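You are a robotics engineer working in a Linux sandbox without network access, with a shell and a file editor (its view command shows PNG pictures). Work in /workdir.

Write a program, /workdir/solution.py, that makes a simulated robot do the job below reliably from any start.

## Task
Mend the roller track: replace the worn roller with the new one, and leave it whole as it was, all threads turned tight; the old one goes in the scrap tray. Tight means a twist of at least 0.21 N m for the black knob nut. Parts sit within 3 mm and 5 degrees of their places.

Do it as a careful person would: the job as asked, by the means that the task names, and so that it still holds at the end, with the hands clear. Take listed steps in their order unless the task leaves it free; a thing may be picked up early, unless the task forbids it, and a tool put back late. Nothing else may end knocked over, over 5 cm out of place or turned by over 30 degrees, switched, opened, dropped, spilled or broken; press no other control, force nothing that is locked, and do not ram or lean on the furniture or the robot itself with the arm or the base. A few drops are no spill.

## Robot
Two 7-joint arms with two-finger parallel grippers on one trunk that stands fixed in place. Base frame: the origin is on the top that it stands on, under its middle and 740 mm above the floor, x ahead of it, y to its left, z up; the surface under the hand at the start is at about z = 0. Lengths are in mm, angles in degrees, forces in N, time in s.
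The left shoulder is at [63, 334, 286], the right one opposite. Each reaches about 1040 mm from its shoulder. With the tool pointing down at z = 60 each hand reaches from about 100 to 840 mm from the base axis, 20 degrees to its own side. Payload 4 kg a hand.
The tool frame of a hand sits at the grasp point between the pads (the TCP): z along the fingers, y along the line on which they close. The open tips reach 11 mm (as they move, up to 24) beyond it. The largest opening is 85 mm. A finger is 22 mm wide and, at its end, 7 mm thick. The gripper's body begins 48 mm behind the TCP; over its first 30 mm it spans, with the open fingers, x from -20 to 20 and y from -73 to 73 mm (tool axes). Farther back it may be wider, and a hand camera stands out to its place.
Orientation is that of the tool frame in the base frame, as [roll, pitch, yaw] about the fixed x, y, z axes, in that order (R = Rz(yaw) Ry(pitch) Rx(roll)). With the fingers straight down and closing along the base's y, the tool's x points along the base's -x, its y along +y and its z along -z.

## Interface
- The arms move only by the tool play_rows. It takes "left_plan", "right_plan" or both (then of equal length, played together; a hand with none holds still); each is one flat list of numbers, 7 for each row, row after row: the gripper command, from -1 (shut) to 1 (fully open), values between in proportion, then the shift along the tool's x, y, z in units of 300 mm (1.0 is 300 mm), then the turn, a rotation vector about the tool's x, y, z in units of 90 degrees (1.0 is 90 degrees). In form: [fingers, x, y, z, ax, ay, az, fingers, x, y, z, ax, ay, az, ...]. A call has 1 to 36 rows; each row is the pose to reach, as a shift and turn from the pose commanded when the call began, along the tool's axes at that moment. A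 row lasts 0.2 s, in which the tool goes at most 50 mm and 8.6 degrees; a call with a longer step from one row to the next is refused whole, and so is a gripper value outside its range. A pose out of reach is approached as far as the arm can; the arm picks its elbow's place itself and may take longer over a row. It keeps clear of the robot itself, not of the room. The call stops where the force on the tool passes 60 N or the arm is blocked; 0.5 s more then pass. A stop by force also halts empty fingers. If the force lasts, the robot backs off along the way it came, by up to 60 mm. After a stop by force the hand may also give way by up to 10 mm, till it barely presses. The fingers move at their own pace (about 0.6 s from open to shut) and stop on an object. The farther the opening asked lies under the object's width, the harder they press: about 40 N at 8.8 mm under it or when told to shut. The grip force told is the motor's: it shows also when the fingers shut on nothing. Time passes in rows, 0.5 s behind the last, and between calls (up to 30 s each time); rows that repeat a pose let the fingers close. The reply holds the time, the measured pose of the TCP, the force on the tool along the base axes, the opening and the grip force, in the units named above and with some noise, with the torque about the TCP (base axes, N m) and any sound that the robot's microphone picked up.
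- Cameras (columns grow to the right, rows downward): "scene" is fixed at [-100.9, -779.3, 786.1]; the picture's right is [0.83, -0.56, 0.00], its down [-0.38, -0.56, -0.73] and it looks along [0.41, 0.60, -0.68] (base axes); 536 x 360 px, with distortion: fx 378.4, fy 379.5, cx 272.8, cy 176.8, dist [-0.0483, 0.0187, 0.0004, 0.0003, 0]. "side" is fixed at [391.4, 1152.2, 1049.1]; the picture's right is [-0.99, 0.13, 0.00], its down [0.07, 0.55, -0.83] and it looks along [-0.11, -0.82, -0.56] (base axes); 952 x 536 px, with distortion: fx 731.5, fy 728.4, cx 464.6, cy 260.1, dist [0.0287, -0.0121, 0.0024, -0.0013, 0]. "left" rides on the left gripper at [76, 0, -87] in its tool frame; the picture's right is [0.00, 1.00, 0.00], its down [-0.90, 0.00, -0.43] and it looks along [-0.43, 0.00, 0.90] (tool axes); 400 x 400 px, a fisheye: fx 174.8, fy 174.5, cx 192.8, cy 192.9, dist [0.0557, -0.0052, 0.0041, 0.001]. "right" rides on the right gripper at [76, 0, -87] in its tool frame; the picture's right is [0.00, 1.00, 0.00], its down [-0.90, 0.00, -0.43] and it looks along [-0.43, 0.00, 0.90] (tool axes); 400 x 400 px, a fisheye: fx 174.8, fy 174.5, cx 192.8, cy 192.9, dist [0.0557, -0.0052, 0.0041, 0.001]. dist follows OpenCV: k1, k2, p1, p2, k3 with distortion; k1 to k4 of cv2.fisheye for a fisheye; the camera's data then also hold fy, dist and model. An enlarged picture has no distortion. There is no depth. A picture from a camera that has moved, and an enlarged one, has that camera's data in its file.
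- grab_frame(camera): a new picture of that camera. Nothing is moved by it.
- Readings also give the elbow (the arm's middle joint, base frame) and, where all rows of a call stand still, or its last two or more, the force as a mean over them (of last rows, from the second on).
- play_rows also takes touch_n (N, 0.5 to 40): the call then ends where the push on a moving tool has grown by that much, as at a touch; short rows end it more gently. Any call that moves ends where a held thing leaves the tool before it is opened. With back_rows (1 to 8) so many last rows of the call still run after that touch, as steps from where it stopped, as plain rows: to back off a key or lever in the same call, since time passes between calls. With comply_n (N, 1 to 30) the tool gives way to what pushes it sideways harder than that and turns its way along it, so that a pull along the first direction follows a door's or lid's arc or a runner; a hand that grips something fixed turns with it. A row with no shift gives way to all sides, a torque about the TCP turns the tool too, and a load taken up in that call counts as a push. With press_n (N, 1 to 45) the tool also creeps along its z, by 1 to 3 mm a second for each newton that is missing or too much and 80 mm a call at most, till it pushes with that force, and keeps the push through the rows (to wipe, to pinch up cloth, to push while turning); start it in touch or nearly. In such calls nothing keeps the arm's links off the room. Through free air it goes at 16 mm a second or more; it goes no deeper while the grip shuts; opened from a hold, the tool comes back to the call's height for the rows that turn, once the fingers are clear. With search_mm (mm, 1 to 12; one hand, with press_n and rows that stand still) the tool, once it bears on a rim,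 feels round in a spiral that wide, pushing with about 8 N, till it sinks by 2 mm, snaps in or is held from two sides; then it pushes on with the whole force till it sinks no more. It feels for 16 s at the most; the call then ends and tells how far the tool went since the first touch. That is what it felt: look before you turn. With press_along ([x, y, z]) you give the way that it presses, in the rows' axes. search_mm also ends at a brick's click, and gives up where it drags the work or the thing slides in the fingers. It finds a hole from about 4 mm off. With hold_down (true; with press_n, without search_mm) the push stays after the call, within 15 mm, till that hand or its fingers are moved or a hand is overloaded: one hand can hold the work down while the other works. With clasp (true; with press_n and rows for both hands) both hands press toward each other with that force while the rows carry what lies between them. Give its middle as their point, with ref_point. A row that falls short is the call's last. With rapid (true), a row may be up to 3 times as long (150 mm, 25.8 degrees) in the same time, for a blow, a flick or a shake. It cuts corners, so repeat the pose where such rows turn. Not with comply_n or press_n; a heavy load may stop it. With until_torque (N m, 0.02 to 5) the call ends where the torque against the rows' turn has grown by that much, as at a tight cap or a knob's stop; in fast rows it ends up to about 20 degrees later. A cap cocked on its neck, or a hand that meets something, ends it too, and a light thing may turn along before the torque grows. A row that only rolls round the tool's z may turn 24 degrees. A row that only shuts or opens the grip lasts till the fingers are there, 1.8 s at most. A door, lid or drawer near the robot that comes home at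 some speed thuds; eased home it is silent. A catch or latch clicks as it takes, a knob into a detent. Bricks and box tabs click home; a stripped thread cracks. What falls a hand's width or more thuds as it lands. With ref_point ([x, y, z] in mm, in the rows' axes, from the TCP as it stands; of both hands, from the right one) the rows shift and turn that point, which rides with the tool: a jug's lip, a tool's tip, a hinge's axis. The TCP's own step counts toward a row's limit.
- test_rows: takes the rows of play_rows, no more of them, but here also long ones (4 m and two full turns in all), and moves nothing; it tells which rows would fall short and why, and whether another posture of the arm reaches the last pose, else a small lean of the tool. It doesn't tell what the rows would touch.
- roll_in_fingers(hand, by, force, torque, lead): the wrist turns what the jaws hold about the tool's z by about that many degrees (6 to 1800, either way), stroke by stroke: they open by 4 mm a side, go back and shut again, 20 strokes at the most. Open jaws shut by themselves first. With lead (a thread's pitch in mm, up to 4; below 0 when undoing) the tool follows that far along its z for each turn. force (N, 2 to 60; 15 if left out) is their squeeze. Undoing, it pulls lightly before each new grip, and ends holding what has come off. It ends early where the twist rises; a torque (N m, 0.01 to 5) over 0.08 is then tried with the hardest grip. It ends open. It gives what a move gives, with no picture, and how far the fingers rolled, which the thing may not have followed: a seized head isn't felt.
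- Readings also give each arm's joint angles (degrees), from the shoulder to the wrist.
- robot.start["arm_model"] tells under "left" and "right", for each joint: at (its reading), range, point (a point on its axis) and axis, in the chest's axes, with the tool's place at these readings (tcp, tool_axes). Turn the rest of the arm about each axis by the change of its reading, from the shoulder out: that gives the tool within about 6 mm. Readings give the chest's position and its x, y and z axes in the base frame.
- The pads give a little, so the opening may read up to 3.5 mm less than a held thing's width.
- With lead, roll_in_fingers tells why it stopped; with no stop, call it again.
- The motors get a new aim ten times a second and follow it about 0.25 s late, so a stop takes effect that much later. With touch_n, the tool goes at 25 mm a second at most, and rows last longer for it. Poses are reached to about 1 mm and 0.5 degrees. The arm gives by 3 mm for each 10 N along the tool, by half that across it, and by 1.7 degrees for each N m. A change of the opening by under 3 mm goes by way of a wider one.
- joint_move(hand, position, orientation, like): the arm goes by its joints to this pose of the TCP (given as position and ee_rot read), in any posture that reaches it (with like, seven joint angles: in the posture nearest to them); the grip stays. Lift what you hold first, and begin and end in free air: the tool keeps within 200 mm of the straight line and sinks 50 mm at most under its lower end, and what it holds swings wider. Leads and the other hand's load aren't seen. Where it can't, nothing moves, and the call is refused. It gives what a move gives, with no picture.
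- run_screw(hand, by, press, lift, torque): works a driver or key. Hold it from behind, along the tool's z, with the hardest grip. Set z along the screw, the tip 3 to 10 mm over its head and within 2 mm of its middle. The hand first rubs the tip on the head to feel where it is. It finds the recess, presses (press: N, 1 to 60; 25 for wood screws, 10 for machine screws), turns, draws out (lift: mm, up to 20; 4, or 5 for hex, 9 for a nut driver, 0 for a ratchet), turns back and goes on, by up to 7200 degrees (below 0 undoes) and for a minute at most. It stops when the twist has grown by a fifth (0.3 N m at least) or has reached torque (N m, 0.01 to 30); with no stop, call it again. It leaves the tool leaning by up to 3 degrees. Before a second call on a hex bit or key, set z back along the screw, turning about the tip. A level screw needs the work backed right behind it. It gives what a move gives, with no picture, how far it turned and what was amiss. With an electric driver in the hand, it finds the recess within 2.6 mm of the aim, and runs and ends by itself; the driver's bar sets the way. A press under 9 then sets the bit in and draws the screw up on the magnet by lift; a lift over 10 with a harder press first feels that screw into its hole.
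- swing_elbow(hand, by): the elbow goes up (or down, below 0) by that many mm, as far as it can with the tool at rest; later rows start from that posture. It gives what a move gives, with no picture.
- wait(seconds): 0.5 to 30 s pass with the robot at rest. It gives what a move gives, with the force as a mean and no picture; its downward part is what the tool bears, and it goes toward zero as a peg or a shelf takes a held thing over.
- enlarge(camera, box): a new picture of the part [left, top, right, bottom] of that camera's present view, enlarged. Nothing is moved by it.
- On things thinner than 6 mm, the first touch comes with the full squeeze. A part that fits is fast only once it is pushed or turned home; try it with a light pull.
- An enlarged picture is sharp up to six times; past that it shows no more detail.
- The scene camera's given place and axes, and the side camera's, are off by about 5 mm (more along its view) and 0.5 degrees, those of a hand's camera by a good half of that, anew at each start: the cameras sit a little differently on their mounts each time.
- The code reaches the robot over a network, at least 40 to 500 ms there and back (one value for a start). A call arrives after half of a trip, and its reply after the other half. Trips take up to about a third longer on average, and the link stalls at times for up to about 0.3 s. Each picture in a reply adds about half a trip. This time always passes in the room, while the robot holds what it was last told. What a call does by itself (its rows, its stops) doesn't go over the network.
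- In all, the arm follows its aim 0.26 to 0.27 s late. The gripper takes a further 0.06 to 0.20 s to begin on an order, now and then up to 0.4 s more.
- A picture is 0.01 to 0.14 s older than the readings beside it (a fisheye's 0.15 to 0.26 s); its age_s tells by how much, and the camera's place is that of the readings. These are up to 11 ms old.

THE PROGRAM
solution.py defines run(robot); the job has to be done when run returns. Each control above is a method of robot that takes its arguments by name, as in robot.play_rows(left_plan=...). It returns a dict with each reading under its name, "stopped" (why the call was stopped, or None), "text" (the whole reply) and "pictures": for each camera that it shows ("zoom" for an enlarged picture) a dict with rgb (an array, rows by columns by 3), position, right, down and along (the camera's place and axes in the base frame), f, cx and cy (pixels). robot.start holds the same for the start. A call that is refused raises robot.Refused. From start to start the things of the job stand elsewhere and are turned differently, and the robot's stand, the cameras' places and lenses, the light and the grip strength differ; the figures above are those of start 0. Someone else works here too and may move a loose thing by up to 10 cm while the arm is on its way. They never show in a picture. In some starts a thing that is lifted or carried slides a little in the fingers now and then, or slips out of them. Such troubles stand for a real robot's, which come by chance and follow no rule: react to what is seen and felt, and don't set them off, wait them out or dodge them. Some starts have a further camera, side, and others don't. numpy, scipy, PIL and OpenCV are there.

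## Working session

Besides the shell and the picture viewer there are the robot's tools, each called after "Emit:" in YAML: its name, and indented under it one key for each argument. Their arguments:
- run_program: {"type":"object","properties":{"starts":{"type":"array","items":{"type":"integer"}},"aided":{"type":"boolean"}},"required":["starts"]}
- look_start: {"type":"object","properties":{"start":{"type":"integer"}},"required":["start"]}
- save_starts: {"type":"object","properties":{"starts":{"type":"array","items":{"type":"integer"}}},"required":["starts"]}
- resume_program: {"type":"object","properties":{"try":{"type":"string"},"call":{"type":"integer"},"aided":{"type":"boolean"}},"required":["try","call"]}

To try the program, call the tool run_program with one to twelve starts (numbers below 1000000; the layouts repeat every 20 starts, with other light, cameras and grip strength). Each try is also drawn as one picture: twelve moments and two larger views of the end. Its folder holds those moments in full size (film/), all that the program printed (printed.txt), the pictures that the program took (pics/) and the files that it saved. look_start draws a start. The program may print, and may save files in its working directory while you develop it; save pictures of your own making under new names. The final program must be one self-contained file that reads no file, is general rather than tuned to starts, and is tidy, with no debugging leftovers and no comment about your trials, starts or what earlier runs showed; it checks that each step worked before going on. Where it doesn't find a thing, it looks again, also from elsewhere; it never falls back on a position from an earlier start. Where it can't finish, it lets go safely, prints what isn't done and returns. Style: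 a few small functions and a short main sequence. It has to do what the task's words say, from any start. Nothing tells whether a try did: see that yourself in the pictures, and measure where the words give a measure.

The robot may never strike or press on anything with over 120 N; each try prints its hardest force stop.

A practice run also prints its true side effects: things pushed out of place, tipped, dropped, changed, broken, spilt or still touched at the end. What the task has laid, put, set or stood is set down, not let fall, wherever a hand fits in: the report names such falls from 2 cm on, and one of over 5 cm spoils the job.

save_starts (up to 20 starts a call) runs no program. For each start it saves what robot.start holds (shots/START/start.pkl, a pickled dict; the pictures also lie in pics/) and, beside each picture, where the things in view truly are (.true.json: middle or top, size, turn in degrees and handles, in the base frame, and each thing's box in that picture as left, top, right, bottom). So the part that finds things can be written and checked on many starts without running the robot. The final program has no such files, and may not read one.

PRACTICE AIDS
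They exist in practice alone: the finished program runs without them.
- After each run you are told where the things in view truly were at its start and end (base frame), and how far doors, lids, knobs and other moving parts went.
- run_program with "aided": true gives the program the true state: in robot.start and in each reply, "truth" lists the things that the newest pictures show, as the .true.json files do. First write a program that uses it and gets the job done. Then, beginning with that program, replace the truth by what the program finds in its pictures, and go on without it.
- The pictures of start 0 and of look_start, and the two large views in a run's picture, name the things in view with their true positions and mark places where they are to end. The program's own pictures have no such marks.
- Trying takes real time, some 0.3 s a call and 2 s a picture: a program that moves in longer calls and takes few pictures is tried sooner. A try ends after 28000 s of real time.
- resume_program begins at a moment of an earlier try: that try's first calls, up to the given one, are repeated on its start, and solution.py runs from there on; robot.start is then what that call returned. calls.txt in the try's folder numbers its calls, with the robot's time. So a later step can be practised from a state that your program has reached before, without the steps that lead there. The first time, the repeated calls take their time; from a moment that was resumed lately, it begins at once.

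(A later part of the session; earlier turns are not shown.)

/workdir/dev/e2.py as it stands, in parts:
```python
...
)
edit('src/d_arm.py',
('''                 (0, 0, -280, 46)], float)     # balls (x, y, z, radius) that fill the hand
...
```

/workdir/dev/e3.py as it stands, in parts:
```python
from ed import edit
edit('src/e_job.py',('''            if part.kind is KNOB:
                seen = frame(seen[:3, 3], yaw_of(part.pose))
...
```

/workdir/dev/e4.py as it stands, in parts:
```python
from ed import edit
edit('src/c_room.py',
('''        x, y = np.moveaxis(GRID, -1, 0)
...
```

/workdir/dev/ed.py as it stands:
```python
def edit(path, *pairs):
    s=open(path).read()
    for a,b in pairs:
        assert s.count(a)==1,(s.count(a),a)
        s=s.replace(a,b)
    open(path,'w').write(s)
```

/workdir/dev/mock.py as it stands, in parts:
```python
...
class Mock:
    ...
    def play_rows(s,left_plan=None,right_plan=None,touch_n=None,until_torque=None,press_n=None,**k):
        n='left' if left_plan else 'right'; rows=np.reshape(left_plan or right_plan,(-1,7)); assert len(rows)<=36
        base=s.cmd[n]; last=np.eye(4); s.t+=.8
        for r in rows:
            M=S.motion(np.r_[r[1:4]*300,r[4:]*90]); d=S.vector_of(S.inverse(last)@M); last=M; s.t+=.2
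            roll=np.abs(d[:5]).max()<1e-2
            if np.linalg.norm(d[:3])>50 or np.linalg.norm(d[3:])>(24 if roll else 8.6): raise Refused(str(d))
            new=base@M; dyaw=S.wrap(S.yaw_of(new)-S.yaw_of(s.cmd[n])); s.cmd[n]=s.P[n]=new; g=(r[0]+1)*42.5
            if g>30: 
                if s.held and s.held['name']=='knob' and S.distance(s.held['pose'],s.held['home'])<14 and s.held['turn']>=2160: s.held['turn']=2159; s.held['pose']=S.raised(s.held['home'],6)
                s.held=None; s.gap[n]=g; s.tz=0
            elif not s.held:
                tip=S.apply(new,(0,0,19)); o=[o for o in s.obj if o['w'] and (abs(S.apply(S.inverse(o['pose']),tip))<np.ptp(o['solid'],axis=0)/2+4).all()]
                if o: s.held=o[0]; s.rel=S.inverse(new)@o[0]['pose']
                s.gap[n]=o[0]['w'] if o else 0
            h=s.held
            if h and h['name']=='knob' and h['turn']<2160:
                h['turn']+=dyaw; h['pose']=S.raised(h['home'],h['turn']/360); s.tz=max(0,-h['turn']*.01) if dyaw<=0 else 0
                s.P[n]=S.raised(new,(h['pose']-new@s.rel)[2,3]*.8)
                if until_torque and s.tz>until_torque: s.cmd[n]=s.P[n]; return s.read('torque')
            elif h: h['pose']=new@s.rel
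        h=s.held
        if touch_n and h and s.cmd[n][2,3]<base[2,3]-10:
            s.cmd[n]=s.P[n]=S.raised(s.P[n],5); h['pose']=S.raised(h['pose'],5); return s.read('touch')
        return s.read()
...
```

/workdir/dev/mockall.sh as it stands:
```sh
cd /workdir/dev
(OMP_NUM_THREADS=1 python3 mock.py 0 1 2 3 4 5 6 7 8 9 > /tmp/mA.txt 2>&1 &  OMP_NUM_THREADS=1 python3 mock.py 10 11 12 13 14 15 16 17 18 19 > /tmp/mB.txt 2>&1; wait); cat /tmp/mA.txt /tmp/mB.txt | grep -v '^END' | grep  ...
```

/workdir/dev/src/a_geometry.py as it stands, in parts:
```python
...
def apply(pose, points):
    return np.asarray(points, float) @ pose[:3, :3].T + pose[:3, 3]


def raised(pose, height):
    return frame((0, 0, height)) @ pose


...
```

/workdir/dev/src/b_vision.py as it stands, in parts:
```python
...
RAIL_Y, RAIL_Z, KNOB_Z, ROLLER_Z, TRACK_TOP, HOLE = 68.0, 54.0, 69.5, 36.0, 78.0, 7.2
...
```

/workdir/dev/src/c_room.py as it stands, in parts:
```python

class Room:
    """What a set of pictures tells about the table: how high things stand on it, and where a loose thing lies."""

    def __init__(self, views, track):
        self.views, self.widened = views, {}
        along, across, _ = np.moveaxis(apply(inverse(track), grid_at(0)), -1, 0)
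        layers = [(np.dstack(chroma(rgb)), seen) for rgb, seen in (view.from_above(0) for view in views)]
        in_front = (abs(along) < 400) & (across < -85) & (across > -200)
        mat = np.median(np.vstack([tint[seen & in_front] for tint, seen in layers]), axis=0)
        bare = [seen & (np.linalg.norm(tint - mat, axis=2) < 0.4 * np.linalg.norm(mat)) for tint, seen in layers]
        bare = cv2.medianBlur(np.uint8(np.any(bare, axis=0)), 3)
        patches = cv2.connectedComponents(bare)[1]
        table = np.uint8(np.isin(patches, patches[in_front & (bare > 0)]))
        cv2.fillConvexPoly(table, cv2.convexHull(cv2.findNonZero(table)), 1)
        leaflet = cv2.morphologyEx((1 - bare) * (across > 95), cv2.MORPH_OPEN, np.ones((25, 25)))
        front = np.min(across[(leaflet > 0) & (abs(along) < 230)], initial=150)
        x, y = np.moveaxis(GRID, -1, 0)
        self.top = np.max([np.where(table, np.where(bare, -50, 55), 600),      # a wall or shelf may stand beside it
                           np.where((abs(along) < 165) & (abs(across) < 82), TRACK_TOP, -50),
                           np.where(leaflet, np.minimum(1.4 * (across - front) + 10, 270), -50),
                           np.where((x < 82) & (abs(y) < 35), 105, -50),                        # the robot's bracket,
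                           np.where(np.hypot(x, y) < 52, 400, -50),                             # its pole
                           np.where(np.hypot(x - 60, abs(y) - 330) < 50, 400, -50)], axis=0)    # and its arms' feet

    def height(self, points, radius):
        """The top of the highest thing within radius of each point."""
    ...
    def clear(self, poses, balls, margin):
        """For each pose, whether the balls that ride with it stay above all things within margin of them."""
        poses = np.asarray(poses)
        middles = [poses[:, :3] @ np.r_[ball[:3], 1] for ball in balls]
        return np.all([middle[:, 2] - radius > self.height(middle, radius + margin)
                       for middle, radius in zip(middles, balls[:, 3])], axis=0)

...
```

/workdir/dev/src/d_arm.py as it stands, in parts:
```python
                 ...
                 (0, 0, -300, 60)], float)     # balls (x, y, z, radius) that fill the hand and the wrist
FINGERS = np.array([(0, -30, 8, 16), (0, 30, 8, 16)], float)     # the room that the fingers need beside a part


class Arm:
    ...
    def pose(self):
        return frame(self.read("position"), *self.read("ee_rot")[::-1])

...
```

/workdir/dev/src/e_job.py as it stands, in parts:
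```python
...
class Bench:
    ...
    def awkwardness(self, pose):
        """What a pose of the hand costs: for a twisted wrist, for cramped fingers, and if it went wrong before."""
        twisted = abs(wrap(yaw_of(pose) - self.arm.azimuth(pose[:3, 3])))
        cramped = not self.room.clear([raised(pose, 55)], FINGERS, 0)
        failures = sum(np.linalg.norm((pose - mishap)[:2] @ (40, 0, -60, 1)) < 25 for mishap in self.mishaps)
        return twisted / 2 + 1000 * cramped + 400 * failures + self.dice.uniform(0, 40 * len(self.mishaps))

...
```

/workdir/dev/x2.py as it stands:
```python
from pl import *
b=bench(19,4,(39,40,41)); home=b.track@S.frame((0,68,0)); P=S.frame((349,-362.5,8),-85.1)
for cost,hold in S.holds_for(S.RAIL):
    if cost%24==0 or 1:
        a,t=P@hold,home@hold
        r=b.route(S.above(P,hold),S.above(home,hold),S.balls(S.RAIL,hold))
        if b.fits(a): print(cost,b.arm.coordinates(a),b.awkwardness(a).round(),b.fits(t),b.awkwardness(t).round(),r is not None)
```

```bash
cd /workdir/dev && cat > e5.py <<'EOF'
from ed import edit
edit('src/d_arm.py',('''FINGERS = np.array([(0, -30, 8, 16), (0, 30, 8, 16)], float)     # the room that the fingers need beside a part
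''',''))
edit('src/e_job.py',('''        cramped = not self.room.clear([raised(pose, 55)], FINGERS, 0)
''','''        beside = apply(raised(pose, LOOSE_TOP), [(0, -30, 23), (0, 30, 23)])
        cramped = np.maximum(self.room.height(beside, 16) - beside[:, 2], 0).sum()
'''),("1000 * cramped","50 * cramped"))
edit('src/c_room.py',("np.where(table, np.where(bare, -50, 55), 600),      # a wall or shelf may stand beside it","np.where(table, np.where(bare, -50, LOOSE_TOP), 600),       # a wall may stand beside it"),
('''

class Room:''','''

LOOSE_TOP = 55.0        # the height allowed for whatever lies on the table


class Room:'''))
EOF
python3 e5.py && ./build.sh && python3 x2.py | awk '{print $1,$3,$4,$(NF-4)}' | tr '\n' ';' ; python3 pl.py | head -2; bash mockall.sh
```

```text
1061 ../../solution.py
0 349. -362.5 1569.0;200 353.3 -412.3 1845.0;400 357.5 -462.1 1196.0;580 361.4 -507. 1192.0;90 349.3 -366. 1286.0;290 353.6 -415.8 1561.0;670 361.7 -510.5 1051.0;150 349.5 -368.2 1109.0;730 361.9 -512.7 962.0;772 362. -514.1 904.0;802 362.1 -515.1 866.0;0 349. -362.5 1581.0;200 344.7 -312.7 1296.0;400 340.5 -262.9 1011.0;580 336.6 -218. 961.0;90 348.7 -359. 1297.0;290 344.4 -309.2 1012.0;490 340.2 -259.4 824.0;670 336.3 -214.5 820.0;150 348.5 -356.8 1120.0;350 344.2 -307. 835.0;550 340. -257.2 735.0;730 336.1 -212.3 731.0;far rail pick [ 344.2 -307.    29.9   94.9   25.    -0. ] place [ 308.  -204.3   75.9   90.    25.    -0. ] 0.1s
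far rail pick [ 344.2 -307.    29.9   94.9   25.    -0. ] place [ 335.7 -716.    29.9    0.    25.    -0. ] 3.2s
===== 0
 769.2 Trouble: the near rail is not seen in its place. 
time 1189 calls 273 real 32
===== 1
time 1183 calls 280 real 31
===== 2
time 1015 calls 236 real 30
===== 3
 925.7 Trouble: the far rail was not found.
1412.2 Stopped, as a step went wrong again and again. Not done: put in the far rail, put in the near rail, screw on the far knob, screw on the near knob. 
time 1412 calls 246 real 56
===== 4
 717.7 Trouble: the far rail is not seen in its place. 
time 1216 calls 285 real 30
===== 5
time 1187 calls 276 real 30
===== 6
 671.0 Trouble: the near rail is not seen in its place. 
time 1038 calls 240 real 27
===== 7
 779.8 Trouble: the near rail is not seen in its place. 
time 1202 calls 279 real 27
===== 8
 784.2 Trouble: the near rail is not seen in its place. 
time 1206 calls 279 real 27
===== 9
1026.5 Trouble: the far rail was not found.
1513.0 Stopped, as a step went wrong again and again. Not done: put in the far rail, put in the near rail, screw on the far knob, screw on the near knob. 
time 1513 calls 267 real 67
===== 10
1015.7 Trouble: the far rail was not found.
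1502.2 Stopped, as a step went wrong again and again. Not done: put in the far rail, put in the near rail, screw on the far knob, screw on the near knob. 
time 1502 calls 262 real 73
===== 11
time 1182 calls 280 real 29
===== 12
 713.3 Trouble: the far rail is not seen in its place. 
time 1208 calls 285 real 32
===== 13
1028.3 Trouble: the far rail was not found.
1514.8 Stopped, as a step went wrong again and again. Not done: put in the far rail, put in the near rail, screw on the far knob, screw on the near knob. 
time 1515 calls 268 real 64
===== 14
time 1179 calls 278 real 28
===== 15
time 1009 calls 236 real 26
===== 16
 926.9 Trouble: the far rail was not found.
1413.4 Stopped, as a step went wrong again and again. Not done: put in the far rail, put in the near rail, screw on the far knob, screw on the near knob. 
time 1413 calls 246 real 50
===== 17
time 1182 calls 280 real 36
===== 18
time 1009 calls 235 real 31
===== 19
1026.3 Trouble: the far rail was not found.
1512.8 Stopped, as a step went wrong again and again. Not done: put in the far rail, put in the near rail, screw on the far knob, screw on the near knob. 
time 1513 calls 267 real 70
```

```bash
cd /workdir/dev && cat > e6.py <<'EOF'
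from ed import edit
edit('src/e_job.py',('''        beside = apply(raised(pose, LOOSE_TOP), [(0, -30, 23), (0, 30, 23)])
        cramped = np.maximum(self.room.height(beside, 16) - beside[:, 2], 0).sum()
''','''        cramped = pose[2, 3] < 40 and TRACK_TOP in self.room.height(apply(pose, [(0, -26, 20), (0, 26, 20)]), 14)
'''),("50 * cramped","1000 * cramped"),("for cramped fingers,","for fingers beside the track,"),
("for a twisted wrist, for fingers beside the track, and if it went wrong before.","for a twisted wrist, a finger by the track's wall, a past failure."))
edit('src/c_room.py',("np.where(table, np.where(bare, -50, LOOSE_TOP), 600),       # a wall may stand beside it","np.where(table, np.where(bare, -50, 55), 600),      # a wall or shelf may stand beside it"),
('''LOOSE_TOP = 55.0        # the height allowed for whatever lies on the table


''',''))
edit('mock.py',("if g>30: ","if g>10: "))
EOF
python3 e6.py && ./build.sh && python3 pl.py | head -2; bash mockall.sh | grep -v '^time\|====='
```

```text
1057 ../../solution.py
far rail pick [ 357.5 -462.1   27.5  -85.1    0.    -0. ] place [ 308.  -360.    73.5  -90.     0.    -0. ] 0.2s
far rail pick [ 357.5 -462.1   27.5  -85.1    0.    -0. ] place [ 100.  -744.    27.5  -90.     0.    -0. ] 3.0s
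```

```bash
cd /workdir && ls && ls dev dev/src && cat dev/build.sh && wc -l dev/src/* solution.py
```

```text
dev
pics
runs
shots
solution.py
start0
dev:
base.py
build.sh
c2.py
cal.py
cam.py
col.py
e1.py
e2.py
e3.py
e4.py
e5.py
e6.py
ed.py
es.py
ev.py
exp.sh
gm.py
m.png
m_left.png
m_right.png
m_scene.png
mock.py
mockall.sh
mont.py
mv.py
ov.py
pl.py
pp.py
rm.py
rs.py
sol_015.py
src
src015
sv.py
t1.py
tr.py
vv.py
x1.py
x2.py

dev/src:
a_geometry.py
b_vision.py
c_room.py
d_arm.py
e_job.py
motion0.py
z_debug.py
#!/bin/bash
cd /workdir/dev/src
cat a_geometry.py b_vision.py c_room.py d_arm.py e_job.py > ../../solution.py
[ "$1" != final ] && cat z_debug.py >> ../../solution.py
python3 -c "import ast;ast.parse(open('/workdir/solution.py').read())" && wc -l ../../solution.py
    81 dev/src/a_geometry.py
   193 dev/src/b_vision.py
    63 dev/src/c_room.py
   160 dev/src/d_arm.py
   485 dev/src/e_job.py
   133 dev/src/motion0.py
    75 dev/src/z_debug.py
  1057 solution.py
  2247 total
```

```bash
cd /workdir && cat dev/src/a_geometry.py dev/src/b_vision.py
```

```text
"""Mend the roller track: knobs and rails off, worn roller into the tray, new roller in, rails and knobs back on.

Lengths are in mm and angles in degrees. A pose is a 4 x 4 matrix in the base frame. A part's own frame sits at
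its middle, with x along its length and z up.
"""
import itertools
from contextlib import suppress
from dataclasses import dataclass
from typing import Callable

import cv2
import numpy as np
from scipy.optimize import least_squares
from scipy.spatial.transform import Rotation


class Unfinished(Exception):
    """A step could not be done."""


# ---------------------------------------------------------------- geometry

inverse = np.linalg.inv


def frame(position=(0, 0, 0), yaw=0.0, pitch=0.0, roll=0.0):
    pose = np.eye(4)
    pose[:3, :3] = Rotation.from_euler("ZYX", [yaw, pitch, roll], degrees=True).as_matrix()
    pose[:3, 3] = position
    return pose


def motion(vector):
    """The pose given by a shift and a rotation vector."""
    pose = np.eye(4)
    pose[:3, :3] = Rotation.from_rotvec(vector[3:], degrees=True).as_matrix()
    pose[:3, 3] = vector[:3]
    return pose


def vector_of(pose):
    return np.r_[pose[:3, 3], Rotation.from_matrix(pose[:3, :3]).as_rotvec(degrees=True)]


def apply(pose, points):
    return np.asarray(points, float) @ pose[:3, :3].T + pose[:3, 3]


def raised(pose, height):
    return frame((0, 0, height)) @ pose


def yaw_of(pose):
    return np.degrees(np.arctan2(pose[..., 1, 0], pose[..., 0, 0]))


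def levelled(pose):
    return frame(pose[:3, 3], yaw_of(pose))


def distance(a, b):
    return np.linalg.norm(a[:3, 3] - b[:3, 3])


def wrap(angle):
    return (angle + 180) % 360 - 180


def steps(first, last, step):
    """Even steps, none longer than step, that lead from first to last."""
    return np.linspace(first, last, int(abs(last - first) / step) + 2)[1:]


def box(length, width, height):
    return np.array(list(itertools.product((-0.5, 0.5), repeat=3))) * (length, width, height)


def ring(diameter):
    turns = np.linspace(0, 2 * np.pi, 24, endpoint=False)
    return np.c_[np.cos(turns), np.sin(turns), 0 * turns] * diameter / 2


# ---------------------------------------------------------------- the things, as drawn on the leaflet

def ramp(value, zero, one):
    return np.clip((value - zero) / (one - zero), 0, 1)


def chroma(rgb):
    """Log ratios of red and of blue to green, which hardly change with the light."""
    light = np.log(rgb + 4.0)
    return light[..., 0] - light[..., 1], light[..., 2] - light[..., 1]


def yellow(rgb):
    r, b = chroma(rgb)
    return ramp(b, -0.22, -0.42) * ramp(r, 0.55, 0.4)


def blue(rgb):
    return ramp(chroma(rgb)[1], 0.32, 0.45)


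def red(rgb):
    r, b = chroma(rgb)
    return ramp(r, 0.25, 0.4) * ramp(b, -0.5, -0.35)


def dull(rgb):
    r, b = chroma(rgb)
    return ramp(r, -0.28, -0.16) * ramp(r, 0.5, 0.3) * ramp(abs(b), 0.4, 0.28) * ramp(rgb.max(axis=-1), 150, 110)


@dataclass(eq=False)
class Kind:
    size: tuple
    colour: Callable
    solids: list                # corner points of the convex pieces that show in the kind's colour
    holes: tuple = ()           # middles of the holes in its top
    levels: tuple = ()          # heights of its middle where it may lie: on the table, in its places, on the track
    depth: float = 0.0          # how far below its middle the fingertips reach when they grip it


RAIL_Y, RAIL_Z, KNOB_Z, ROLLER_Z, TRACK_TOP, HOLE = 68.0, 54.0, 69.5, 36.0, 78.0, 7.2
THREAD = 6.0            # how far a knob stands above its seat where its thread begins; the pitch is 1 mm
SLOTS = np.arange(-125, 126, 50)
TRACK = Kind((320, 154, 16), yellow, [box(320, 18, 16) + (0, y, 0) for y in (-RAIL_Y, RAIL_Y)],
             [(x, y, 8) for x in (-100, 100) for y in (-RAIL_Y, RAIL_Y)])
RAIL = Kind((320, 18, 16), yellow, [box(320, 18, 16)], [(-100, 0, 8), (100, 0, 8)], (8, RAIL_Z), depth=4)
KNOB = Kind((28, 28, 15), dull, [ring(28) + (0, 0, 7.5)], [(0, 0, 7.5)], (7.5, 57, KNOB_Z + THREAD), depth=5)
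ROLLER = Kind((141, 28, 28), blue, [np.vstack([ring(27.7)[:, ::-1] + (x, 0, 0) for x in (-57, 57)])], (),
              (14, 28, ROLLER_Z, 56), depth=8)
WORN = Kind(ROLLER.size, dull, ROLLER.solids, (), (14, 18, 56), depth=8)
TRAY = Kind((180, 110, 35), red, [box(180, 110, 0) + (0, 0, 17.5)], (), (17.5,))


# ---------------------------------------------------------------- seeing

SURE = 0.33             # the share of an outline that must be borne out for a thing to count as seen
LYING, ASKEW, HELD = (10, 10, 0, 0, 0, 10), (10, 10, 10, 0, 5, 10), (12, 0.5, 2, 0, 5, 0.5)     # spreads for fit
CELL = 4
GRID = np.dstack(np.meshgrid(np.arange(-200.0, 800, CELL), np.arange(-1100.0, 1100, CELL), indexing="ij"))


def grid_at(z):
    return np.dstack([GRID, np.full(GRID.shape[:2], z)])


class View:
    """A picture with its camera."""

    def __init__(self, picture, correction=np.eye(4), gap=0.0):
        self.lens, self.rgb, self.gap = picture, picture["rgb"].astype(np.float32), gap
        axes = Rotation.from_matrix(np.column_stack([picture[axis] for axis in ("right", "down", "along")]))
        self.pose = motion(np.r_[picture["position"], axes.as_rotvec(degrees=True)]) @ correction

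    def project(self, points):
        """Pixels of points in the base frame, and whether the camera has a free view that way."""
        x, y, z = np.moveaxis(apply(inverse(self.pose), points), -1, 0)
        k, off_axis = self.lens["dist"], np.hypot(x, y) + 1e-9
        angle = np.arctan2(off_axis, z)
        if self.lens.get("model") == "fisheye":
            x, y = np.array([x, y]) * angle * np.polyval([*k[::-1], 1], angle ** 2) / off_axis
            gripper = (y > 0.04) & (abs(x) < 0.3 + 1.2 * y)
            between_fingers = (y < 0.48) & (abs(x) < self.gap / 330)
            seen = (angle < 1.05) & (between_fingers | ~gripper)
        else:
            z = np.maximum(z, 1.0)
            x, y = np.array([x, y]) * np.polyval([k[1], k[0], 1], (off_axis / z) ** 2) / z
            seen = angle < 0.75
        pixels = np.stack([self.lens["cx"] + self.lens["f"] * x, self.lens["cy"] + self.lens["fy"] * y], axis=-1)
        return pixels, seen & ((pixels > 1) & (pixels < np.array(self.rgb.shape[1::-1]) - 2)).all(axis=-1)

    def sample(self, pixels):
        return cv2.remap(self.rgb, pixels.astype(np.float32), None, cv2.INTER_LINEAR)

    def from_above(self, z):
        """The colours on the table's grid at height z, and the cells that the picture shows."""
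        pixels, seen = self.project(grid_at(z))
        return self.sample(pixels), seen


def outline(view, kind, pose):
    """Points along a thing's silhouette and holes, the way it runs there and whether it is a hole's rim."""
    loops, points, ways, rims = [], [], [], []
    for solid in kind.solids:
        rays = apply(pose, solid) - view.pose[:3, 3]
        flat = rays[:, :2] / np.maximum(-rays[:, 2:], 1.0)
        loops.append((solid[cv2.convexHull(flat.astype(np.float32), returnPoints=False).ravel()], False))
    for corners, rim in loops + [(ring(HOLE)[::-2] + hole, True) for hole in kind.holes]:
        for a, b in zip(corners, np.roll(corners, -1, axis=0)):
            way, count = (b - a) / np.linalg.norm(b - a), int(np.clip(np.linalg.norm(b - a) / 2, 1, 40))
            if abs(way[0]) > 0.9 or a[2] + b[2] > -6 or pose[2, 3] > 70:     # else a support may hide this end
                points += [a + (b - a) * (k + 0.5) / count for k in range(count)]
                ways += [way] * count
                rims += [rim] * count
    return np.array(points), np.array(ways), np.array(rims)


def edges(view, kind, pose, reach):
    """Looks across the expected outline, reach pixels each way, for the place where the thing's colour ends.

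    Gives the outline's points in view, their normals in the picture, the pixels found, whether one was found, and
    whether the outline runs across the thing there.
    """
    points, ways, rims = outline(view, kind, pose)
    pixels, seen = view.project(apply(pose, points))
    normals = (view.project(apply(pose, points + 0.5 * ways))[0] - pixels)[:, ::-1] * (-1, 1)
    normals /= np.linalg.norm(normals, axis=1, keepdims=True) + 1e-9
    steps = np.arange(-reach - 2, reach + 2.1, 0.5)
    profile = view.sample(pixels[:, None] + steps[:, None] * normals[:, None])
    inside, light = kind.colour(profile), profile.sum(axis=2) + 1
    slope = np.linalg.norm(profile[:, 5:-3] - profile[:, 3:-5], axis=2)
    darker = ramp(light[:, 8:] / light[:, :-8], 0.9, 0.7) * rims[:, None]
    gate, steps = inside[:, :-8] * np.maximum(1 - inside[:, 8:], darker), steps[4:-4]
    peak = steps[np.argmax(slope * gate * np.exp(-(steps / reach) ** 2), axis=1)]
    near = np.abs(steps - peak[:, None]) <= 1.5
    weights = slope ** 2 * near + 1e-6
    pixels += normals * ((weights * steps).sum(axis=1) / weights.sum(axis=1))[:, None]
    found, across = (gate * near).max(axis=1) > 0.4, abs(ways[:, 0]) < 0.7
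    return [column[seen] for column in (points, normals, pixels, found, across)]


def fit(views, kind, pose, spread, mount_spread=(0,) * 6):
    """Lays a thing's outline onto the pictures.

    The spreads tell how far the thing's pose and the camera's mounting may be off (shift, then turn). Gives the
    pose, the correction to the camera, and the share of the outline that the pictures bear out, along the thing or
    across it, whichever is less.
    """
    spreads = np.r_[spread, mount_spread] * np.repeat((1, kind is not KNOB, 1, 1), 3)
    free, values = spreads > 0, np.zeros(np.count_nonzero(spreads))
    cameras = [view.pose for view in views]

    def settle(values):
        change = np.zeros(12)
        change[free] = values * spreads[free]
        for view, camera in zip(views, cameras):
            view.pose = camera @ motion(change[6:])
        return pose @ motion(change[:6]), motion(change[6:])

    def misfit(values):
        placed = settle(values)[0]
        return np.concatenate([((view.project(apply(placed, points))[0] - pixels) * normals).sum(axis=1) * found
                               for view, (points, normals, pixels, found, _) in zip(views, matches)])

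    def softened(values):
        errors = misfit(values)
        return np.r_[errors / (1 + (errors * 8 / reach) ** 2) ** 0.3, values]

    for reach in (12, 12, 8, 5, 3, 3):
        matches = [edges(view, kind, settle(values)[0], reach) for view in views]
        values = least_squares(softened, values, max_nfev=12).x
    found, across = (np.concatenate([match[k] for match in matches]) for k in (3, 4))
    good = found & (np.abs(misfit(values)) < 1.2)
    return (*settle(values), min(good[group].sum() / max(group.sum(), 6) for group in (across, ~across)))


def candidates(views, kind, z):
    """Level poses at height z where the pictures show a patch of the kind's colour and shape, best first."""
    layers = [view.from_above(z + np.vstack(kind.solids)[:, 2].mean()) for view in views]
    votes, voters = np.sum([(kind.colour(rgb) * seen, seen) for rgb, seen in layers], axis=0)
    evidence = np.float32(votes / np.maximum(voters, 1))
    yaws, scores, half = np.arange(0, 1 if kind is KNOB else 180, 4), [], int(kind.size[0] / CELL / 1.6) + 8
    for yaw in yaws:
        shape = np.zeros((2 * half + 1,) * 2, np.uint8)
        for solid in kind.solids:
            corners = (apply(frame(yaw=yaw), solid)[:, 1::-1] / CELL + half) * 16
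            cv2.fillConvexPoly(shape, cv2.convexHull(corners.astype(np.int32)), 1, shift=4)
        core, rim = cv2.erode(shape, None), cv2.dilate(shape, None, iterations=4) - cv2.dilate(shape, None)
        scores.append(cv2.filter2D(evidence, -1, core / core.sum() - 1.5 * rim / rim.sum()))
    best, turn = np.max(scores, axis=0), np.argmax(scores, axis=0)
    peaks = np.argwhere((best == cv2.dilate(best, np.ones((9, 9)))) & (best > 0.2))
    return [frame((*GRID[i, j], z), yaws[turn[i, j]]) for i, j in sorted(peaks, key=lambda p: -best[tuple(p)])]
```

```bash
cd /workdir && cat dev/src/c_room.py dev/src/d_arm.py
```

```text
class Room:
    """What a set of pictures tells about the table: how high things stand on it, and where a loose thing lies."""

    def __init__(self, views, track):
        self.views, self.widened = views, {}
        along, across, _ = np.moveaxis(apply(inverse(track), grid_at(0)), -1, 0)
        layers = [(np.dstack(chroma(rgb)), seen) for rgb, seen in (view.from_above(0) for view in views)]
        in_front = (abs(along) < 400) & (across < -85) & (across > -200)
        mat = np.median(np.vstack([tint[seen & in_front] for tint, seen in layers]), axis=0)
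        bare = [seen & (np.linalg.norm(tint - mat, axis=2) < 0.4 * np.linalg.norm(mat)) for tint, seen in layers]
        bare = cv2.medianBlur(np.uint8(np.any(bare, axis=0)), 3)
        patches = cv2.connectedComponents(bare)[1]
        table = np.uint8(np.isin(patches, patches[in_front & (bare > 0)]))
        cv2.fillConvexPoly(table, cv2.convexHull(cv2.findNonZero(table)), 1)
        leaflet = cv2.morphologyEx((1 - bare) * (across > 95), cv2.MORPH_OPEN, np.ones((25, 25)))
        front = np.min(across[(leaflet > 0) & (abs(along) < 230)], initial=150)
        x, y = np.moveaxis(GRID, -1, 0)
        self.top = np.max([np.where(table, np.where(bare, -50, 55), 600),      # a wall or shelf may stand beside it
                           np.where((abs(along) < 165) & (abs(across) < 82), TRACK_TOP, -50),
                           np.where(leaflet, np.minimum(1.4 * (across - front) + 10, 270), -50),
                           np.where((x < 82) & (abs(y) < 35), 105, -50),                        # the robot's bracket,
                           np.where(np.hypot(x, y) < 52, 400, -50),                             # its pole
                           np.where(np.hypot(x - 60, abs(y) - 330) < 50, 400, -50)], axis=0)    # and its arms' feet

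    def height(self, points, radius):
        """The top of the highest thing within radius of each point."""
        size = 2 * round(radius / CELL) + 1
        if size not in self.widened:
            disc = cv2.getStructuringElement(cv2.MORPH_ELLIPSE, (size, size))
            self.widened[size] = cv2.dilate(self.top.astype(np.float32), disc)
        cells = np.clip(np.round((points[..., :2] - GRID[0, 0]) / CELL).astype(int), 0, np.array(self.top.shape) - 1)
        return self.widened[size][cells[..., 0], cells[..., 1]]

    def clear(self, poses, balls, margin):
        """For each pose, whether the balls that ride with it stay above all things within margin of them."""
        poses = np.asarray(poses)
        middles = [poses[:, :3] @ np.r_[ball[:3], 1] for ball in balls]
        return np.all([middle[:, 2] - radius > self.height(middle, radius + margin)
                       for middle, radius in zip(middles, balls[:, 3])], axis=0)

    def locate(self, kind, last, others, views, least):
        """The pose of a thing that was last seen at last, if at all, and is none of the others; or None."""
        def possible(pose):
            return self.height(pose[:3, 3], 0) < 100 and all(np.hypot(*(pose - other)[:2, 3]) > 20 for other in others)

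        def rated(guess, spread=LYING, doubt=0.0):
            pose, _, support = fit(views, kind, guess, spread)
            if last is not None:
                doubt += max(np.hypot(*(pose - last)[:2, 3]) - 110, 0) / 500
            return (support - doubt) * possible(pose), pose

        found = [(0, None) if last is None else rated(last)]
        for level in kind.levels if found[0][0] < 0.7 else ():
            guesses = [guess for guess in candidates(views, kind, level)
                       if possible(guess) and (level > 30) == (self.height(guess[:3, 3], 0) == TRACK_TOP)]
            found += [rated(guess) for guess in guesses[:4]] + [rated(guess, ASKEW, 0.2) for guess in guesses[:1]]
        rating, pose = max(found, key=lambda entry: entry[0])
        if rating < least:
            return None
        turn = 0 if last is None else wrap(yaw_of(last) - yaw_of(pose))
        return pose @ frame(yaw=turn if kind is KNOB else 180 * (abs(turn) > 90))


# ---------------------------------------------------------------- the arm

DOWN = frame(roll=180)
WRIST = np.array([0, 0, -310, 1.0])
OPEN, SHUT = 38.0, 0.0
HAND = np.array([(0, -23, 13, 11), (0, 23, 13, 11), (0, -33, -22, 16), (0, 33, -22, 16), (0, -36, -62, 20),
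                 (0, 36, -62, 20), (76, 0, -90, 22), (-58, 0, -95, 24), (0, 0, -120, 46), (0, 0, -200, 46),
                 (0, 0, -300, 60)], float)     # balls (x, y, z, radius) that fill the hand and the wrist


class Arm:
    """One arm. Rows count from the pose last commanded, which no reading tells, so it is followed here as aim."""

    def __init__(self, robot, side):
        self.robot, self.side, self.reading = robot, side, robot.start
        self.shoulder = np.array([60, 330 if side == "left" else -330, 285.0])
        self.aim, self.checks, self.opening = self.pose, 1, OPEN
        self.correction = np.eye(4)

    def read(self, name):
        return np.array(self.reading[f"{self.side}_{name}"], float)

    @property
    def pose(self):
        return frame(self.read("position"), *self.read("ee_rot")[::-1])

    def look(self):
        picture = self.robot.grab_frame(camera=self.side)["pictures"][self.side]
        return View(picture, self.correction, self.read("finger_gap"))

    def holds(self, kind):
        return -5 < self.read("finger_gap") - kind.size[1] < 2.5

    def twist(self, centre):
        """The torque against tightening, about the upright axis through centre."""
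        lever = (self.read("position") - centre) / 1000
        return (self.read("ft_torque") + np.cross(lever, self.read("contact_force")))[2]

    # ---- reach

    def azimuth(self, point):
        return np.degrees(np.arctan2(point[..., 1] - self.shoulder[1], point[..., 0] - self.shoulder[0]))

    def comfortable(self, poses):
        """For each pose, whether the elbow and the last joint stay well inside their ranges."""
        poses = np.asarray(poses)
        wrists = poses[..., :3, :] @ WRIST
        span = np.linalg.norm(wrists - self.shoulder, axis=-1)
        return (span > 248) & (span < 715) & (abs(wrap(yaw_of(poses) - self.azimuth(wrists))) < 150)

    def reaches(self, *legs):
        """Asks the robot whether it can follow these lists of poses, one after the other."""
        poses = [pose for leg in legs for pose in leg[::-(len(leg) * len(legs) // 36 + 1)][::-1]]
        return "every row is in reach" in self.robot.test_rows(**self.plan(poses, [OPEN] * 36))["text"]

    def lifted(self, pose, z):
        """The pose at height z or above, drawn toward the shoulder if it would be out of reach up there."""
        pose = raised(pose, max(z - pose[2, 3], 0))
        x, y, up = pose[:3] @ WRIST - self.shoulder
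        excess = min(np.sqrt(max(714 ** 2 - up ** 2, 0)) / np.hypot(x, y) - 1, 0)
        return frame((x * excess, y * excess, 0)) @ pose

    # ---- ways

    def coordinates(self, pose):
        """Position, heading, lean and tilt, with the heading counted the way the last joint can turn."""
        angles = Rotation.from_matrix((pose @ DOWN)[:3, :3]).as_euler("ZYX", degrees=True)
        outward = self.azimuth(pose[:3] @ WRIST)
        return np.r_[pose[:3, 3], outward + wrap(angles[0] - outward), angles[1:]]

    def way(self, start, goal, step=35, bend=0, turning=(0, 1)):
        """Poses, one for each row, from start to goal: bent round the shoulder, and turning over a part of the way."""
        a, b, share = self.coordinates(start), self.coordinates(goal), np.linspace(0, 1, 51)
        path = a + (b - a) * np.repeat([share, ramp(share, *turning)], 3, axis=0).T
        plane = (path[:, :2] - self.shoulder[:2]) @ (1, 1j)
        detour = bend * (plane[0] * (plane[-1] / plane[0]) ** share - plane)
        path[:, :2] += np.c_[detour.real, detour.imag]
        moves = np.diff(path, axis=0, prepend=path[:1])
        rows = np.cumsum(np.maximum(np.linalg.norm(moves[:, :3], axis=1) / step, abs(moves[:, 3:]).sum(axis=1) / 8))
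        path = np.transpose([np.interp(steps(0, rows[-1], 1), rows, column) for column in path.T])
        poses = np.tile(np.eye(4), (len(path), 1, 1))
        poses[:, :3, :3] = Rotation.from_euler("ZYX", path[:, 3:], degrees=True).as_matrix()
        poses[:, :3, 3] = path[:, :3]
        return list(poses @ DOWN)

    def arch(self, start, goal, z, bend=1, turning=(0, 1), allowed=len):
        """A way that goes across at height z or above; None if that part of it is not allowed."""
        ends = [self.lifted(pose, z) for pose in (start, goal)]
        across = self.way(*ends, 30, bend, turning)
        return self.way(start, ends[0]) + across + self.way(ends[1], goal) if allowed(across) else None

    # ---- moving

    def plan(self, poses, openings):
        rows, turn = [], np.zeros(3)
        for pose, opening in zip(poses, openings):
            shift, short = np.split(vector_of(inverse(self.aim) @ pose), 2)
            long = short * (1 - 360 / max(np.linalg.norm(short), 1e-6))
            turn = min(short, long, key=lambda option: np.linalg.norm(option - turn))
            rows.append([opening / 42.5 - 1, *shift / 300, *turn / 90])
        return {f"{self.side}_plan": np.round(rows, 6).ravel().tolist()}

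    def follow(self, poses, openings=None, **options):
        """Plays the poses as rows. Gives False if something stopped the arm."""
        openings = openings or [self.opening] * len(poses)
        for k in range(0, len(poses), 36):
            self.reading = self.robot.play_rows(**self.plan(poses[k:k + 36], openings[k:]), **options)
            self.aim, self.opening = poses[k:k + 36][-1], openings[k:k + 36][-1]
            short = distance(self.aim, self.pose) > (2 if "out of reach" in self.reading["text"] else 10)
            if self.reading["stopped"] or "press_n" in options or short:
                self.aim, self.checks = self.pose, 1
                return False
        return True

    def glide(self, poses):
        """Follows poses through free air, and lets the reading at the end trim the aim."""
        if not self.follow(poses + poses[-1:]):
            raise Unfinished("the arm did not get where it was sent")
        self.checks = min(self.checks + 1, 6)
        self.aim = self.aim @ motion(vector_of(inverse(self.aim) @ self.pose) / self.checks)

    def move(self, goal, step=35):
        self.glide(self.way(self.aim, goal, step))

    def feel(self, goal, force, step=5):
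        """Moves slowly and stops at a touch. Gives False if there was one."""
        return self.follow(self.way(self.aim, goal, step), touch_n=force)

    def feel_for_hole(self):
        self.follow([self.aim] * 3, press_n=8, search_mm=4, press_along=(-self.aim[2, :3]).tolist())

    def fingers(self, opening):
        self.follow([self.aim], [opening])

    def take_posture(self, pose):
        """Goes by the joints to a high pose, with the elbow up. Gives False if the robot finds no way."""
        sign = 1 if self.side == "right" else -1
        outward, heading = self.azimuth(pose[:3] @ WRIST), self.coordinates(pose)[3]
        try:
            self.reading = self.robot.joint_move(
                hand=self.side, position=pose[:3, 3].tolist(),
                orientation=Rotation.from_matrix(pose[:3, :3]).as_euler("xyz", degrees=True).tolist(),
                like=[sign * outward, 10, 0, 95, 0, 75, sign * (heading - outward)])
        except self.robot.Refused:
            return False
        self.aim, self.checks = (self.pose, 1) if distance(pose, self.pose) > 3 else (pose, 6)
        return True

    def travel(self, pose):
        """Takes the empty hand up and across to a high pose, or as near as it gets.

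        It goes by the joints, since in rows the elbow drifts aside till the first joint is at its end.
        """
        if self.aim[2, 3] < pose[2, 3] - 10:
            self.follow(self.way(self.aim, self.lifted(self.aim, pose[2, 3])))
        if not self.take_posture(pose):
            self.follow(self.way(self.aim, pose, bend=1))
            self.take_posture(pose)
```

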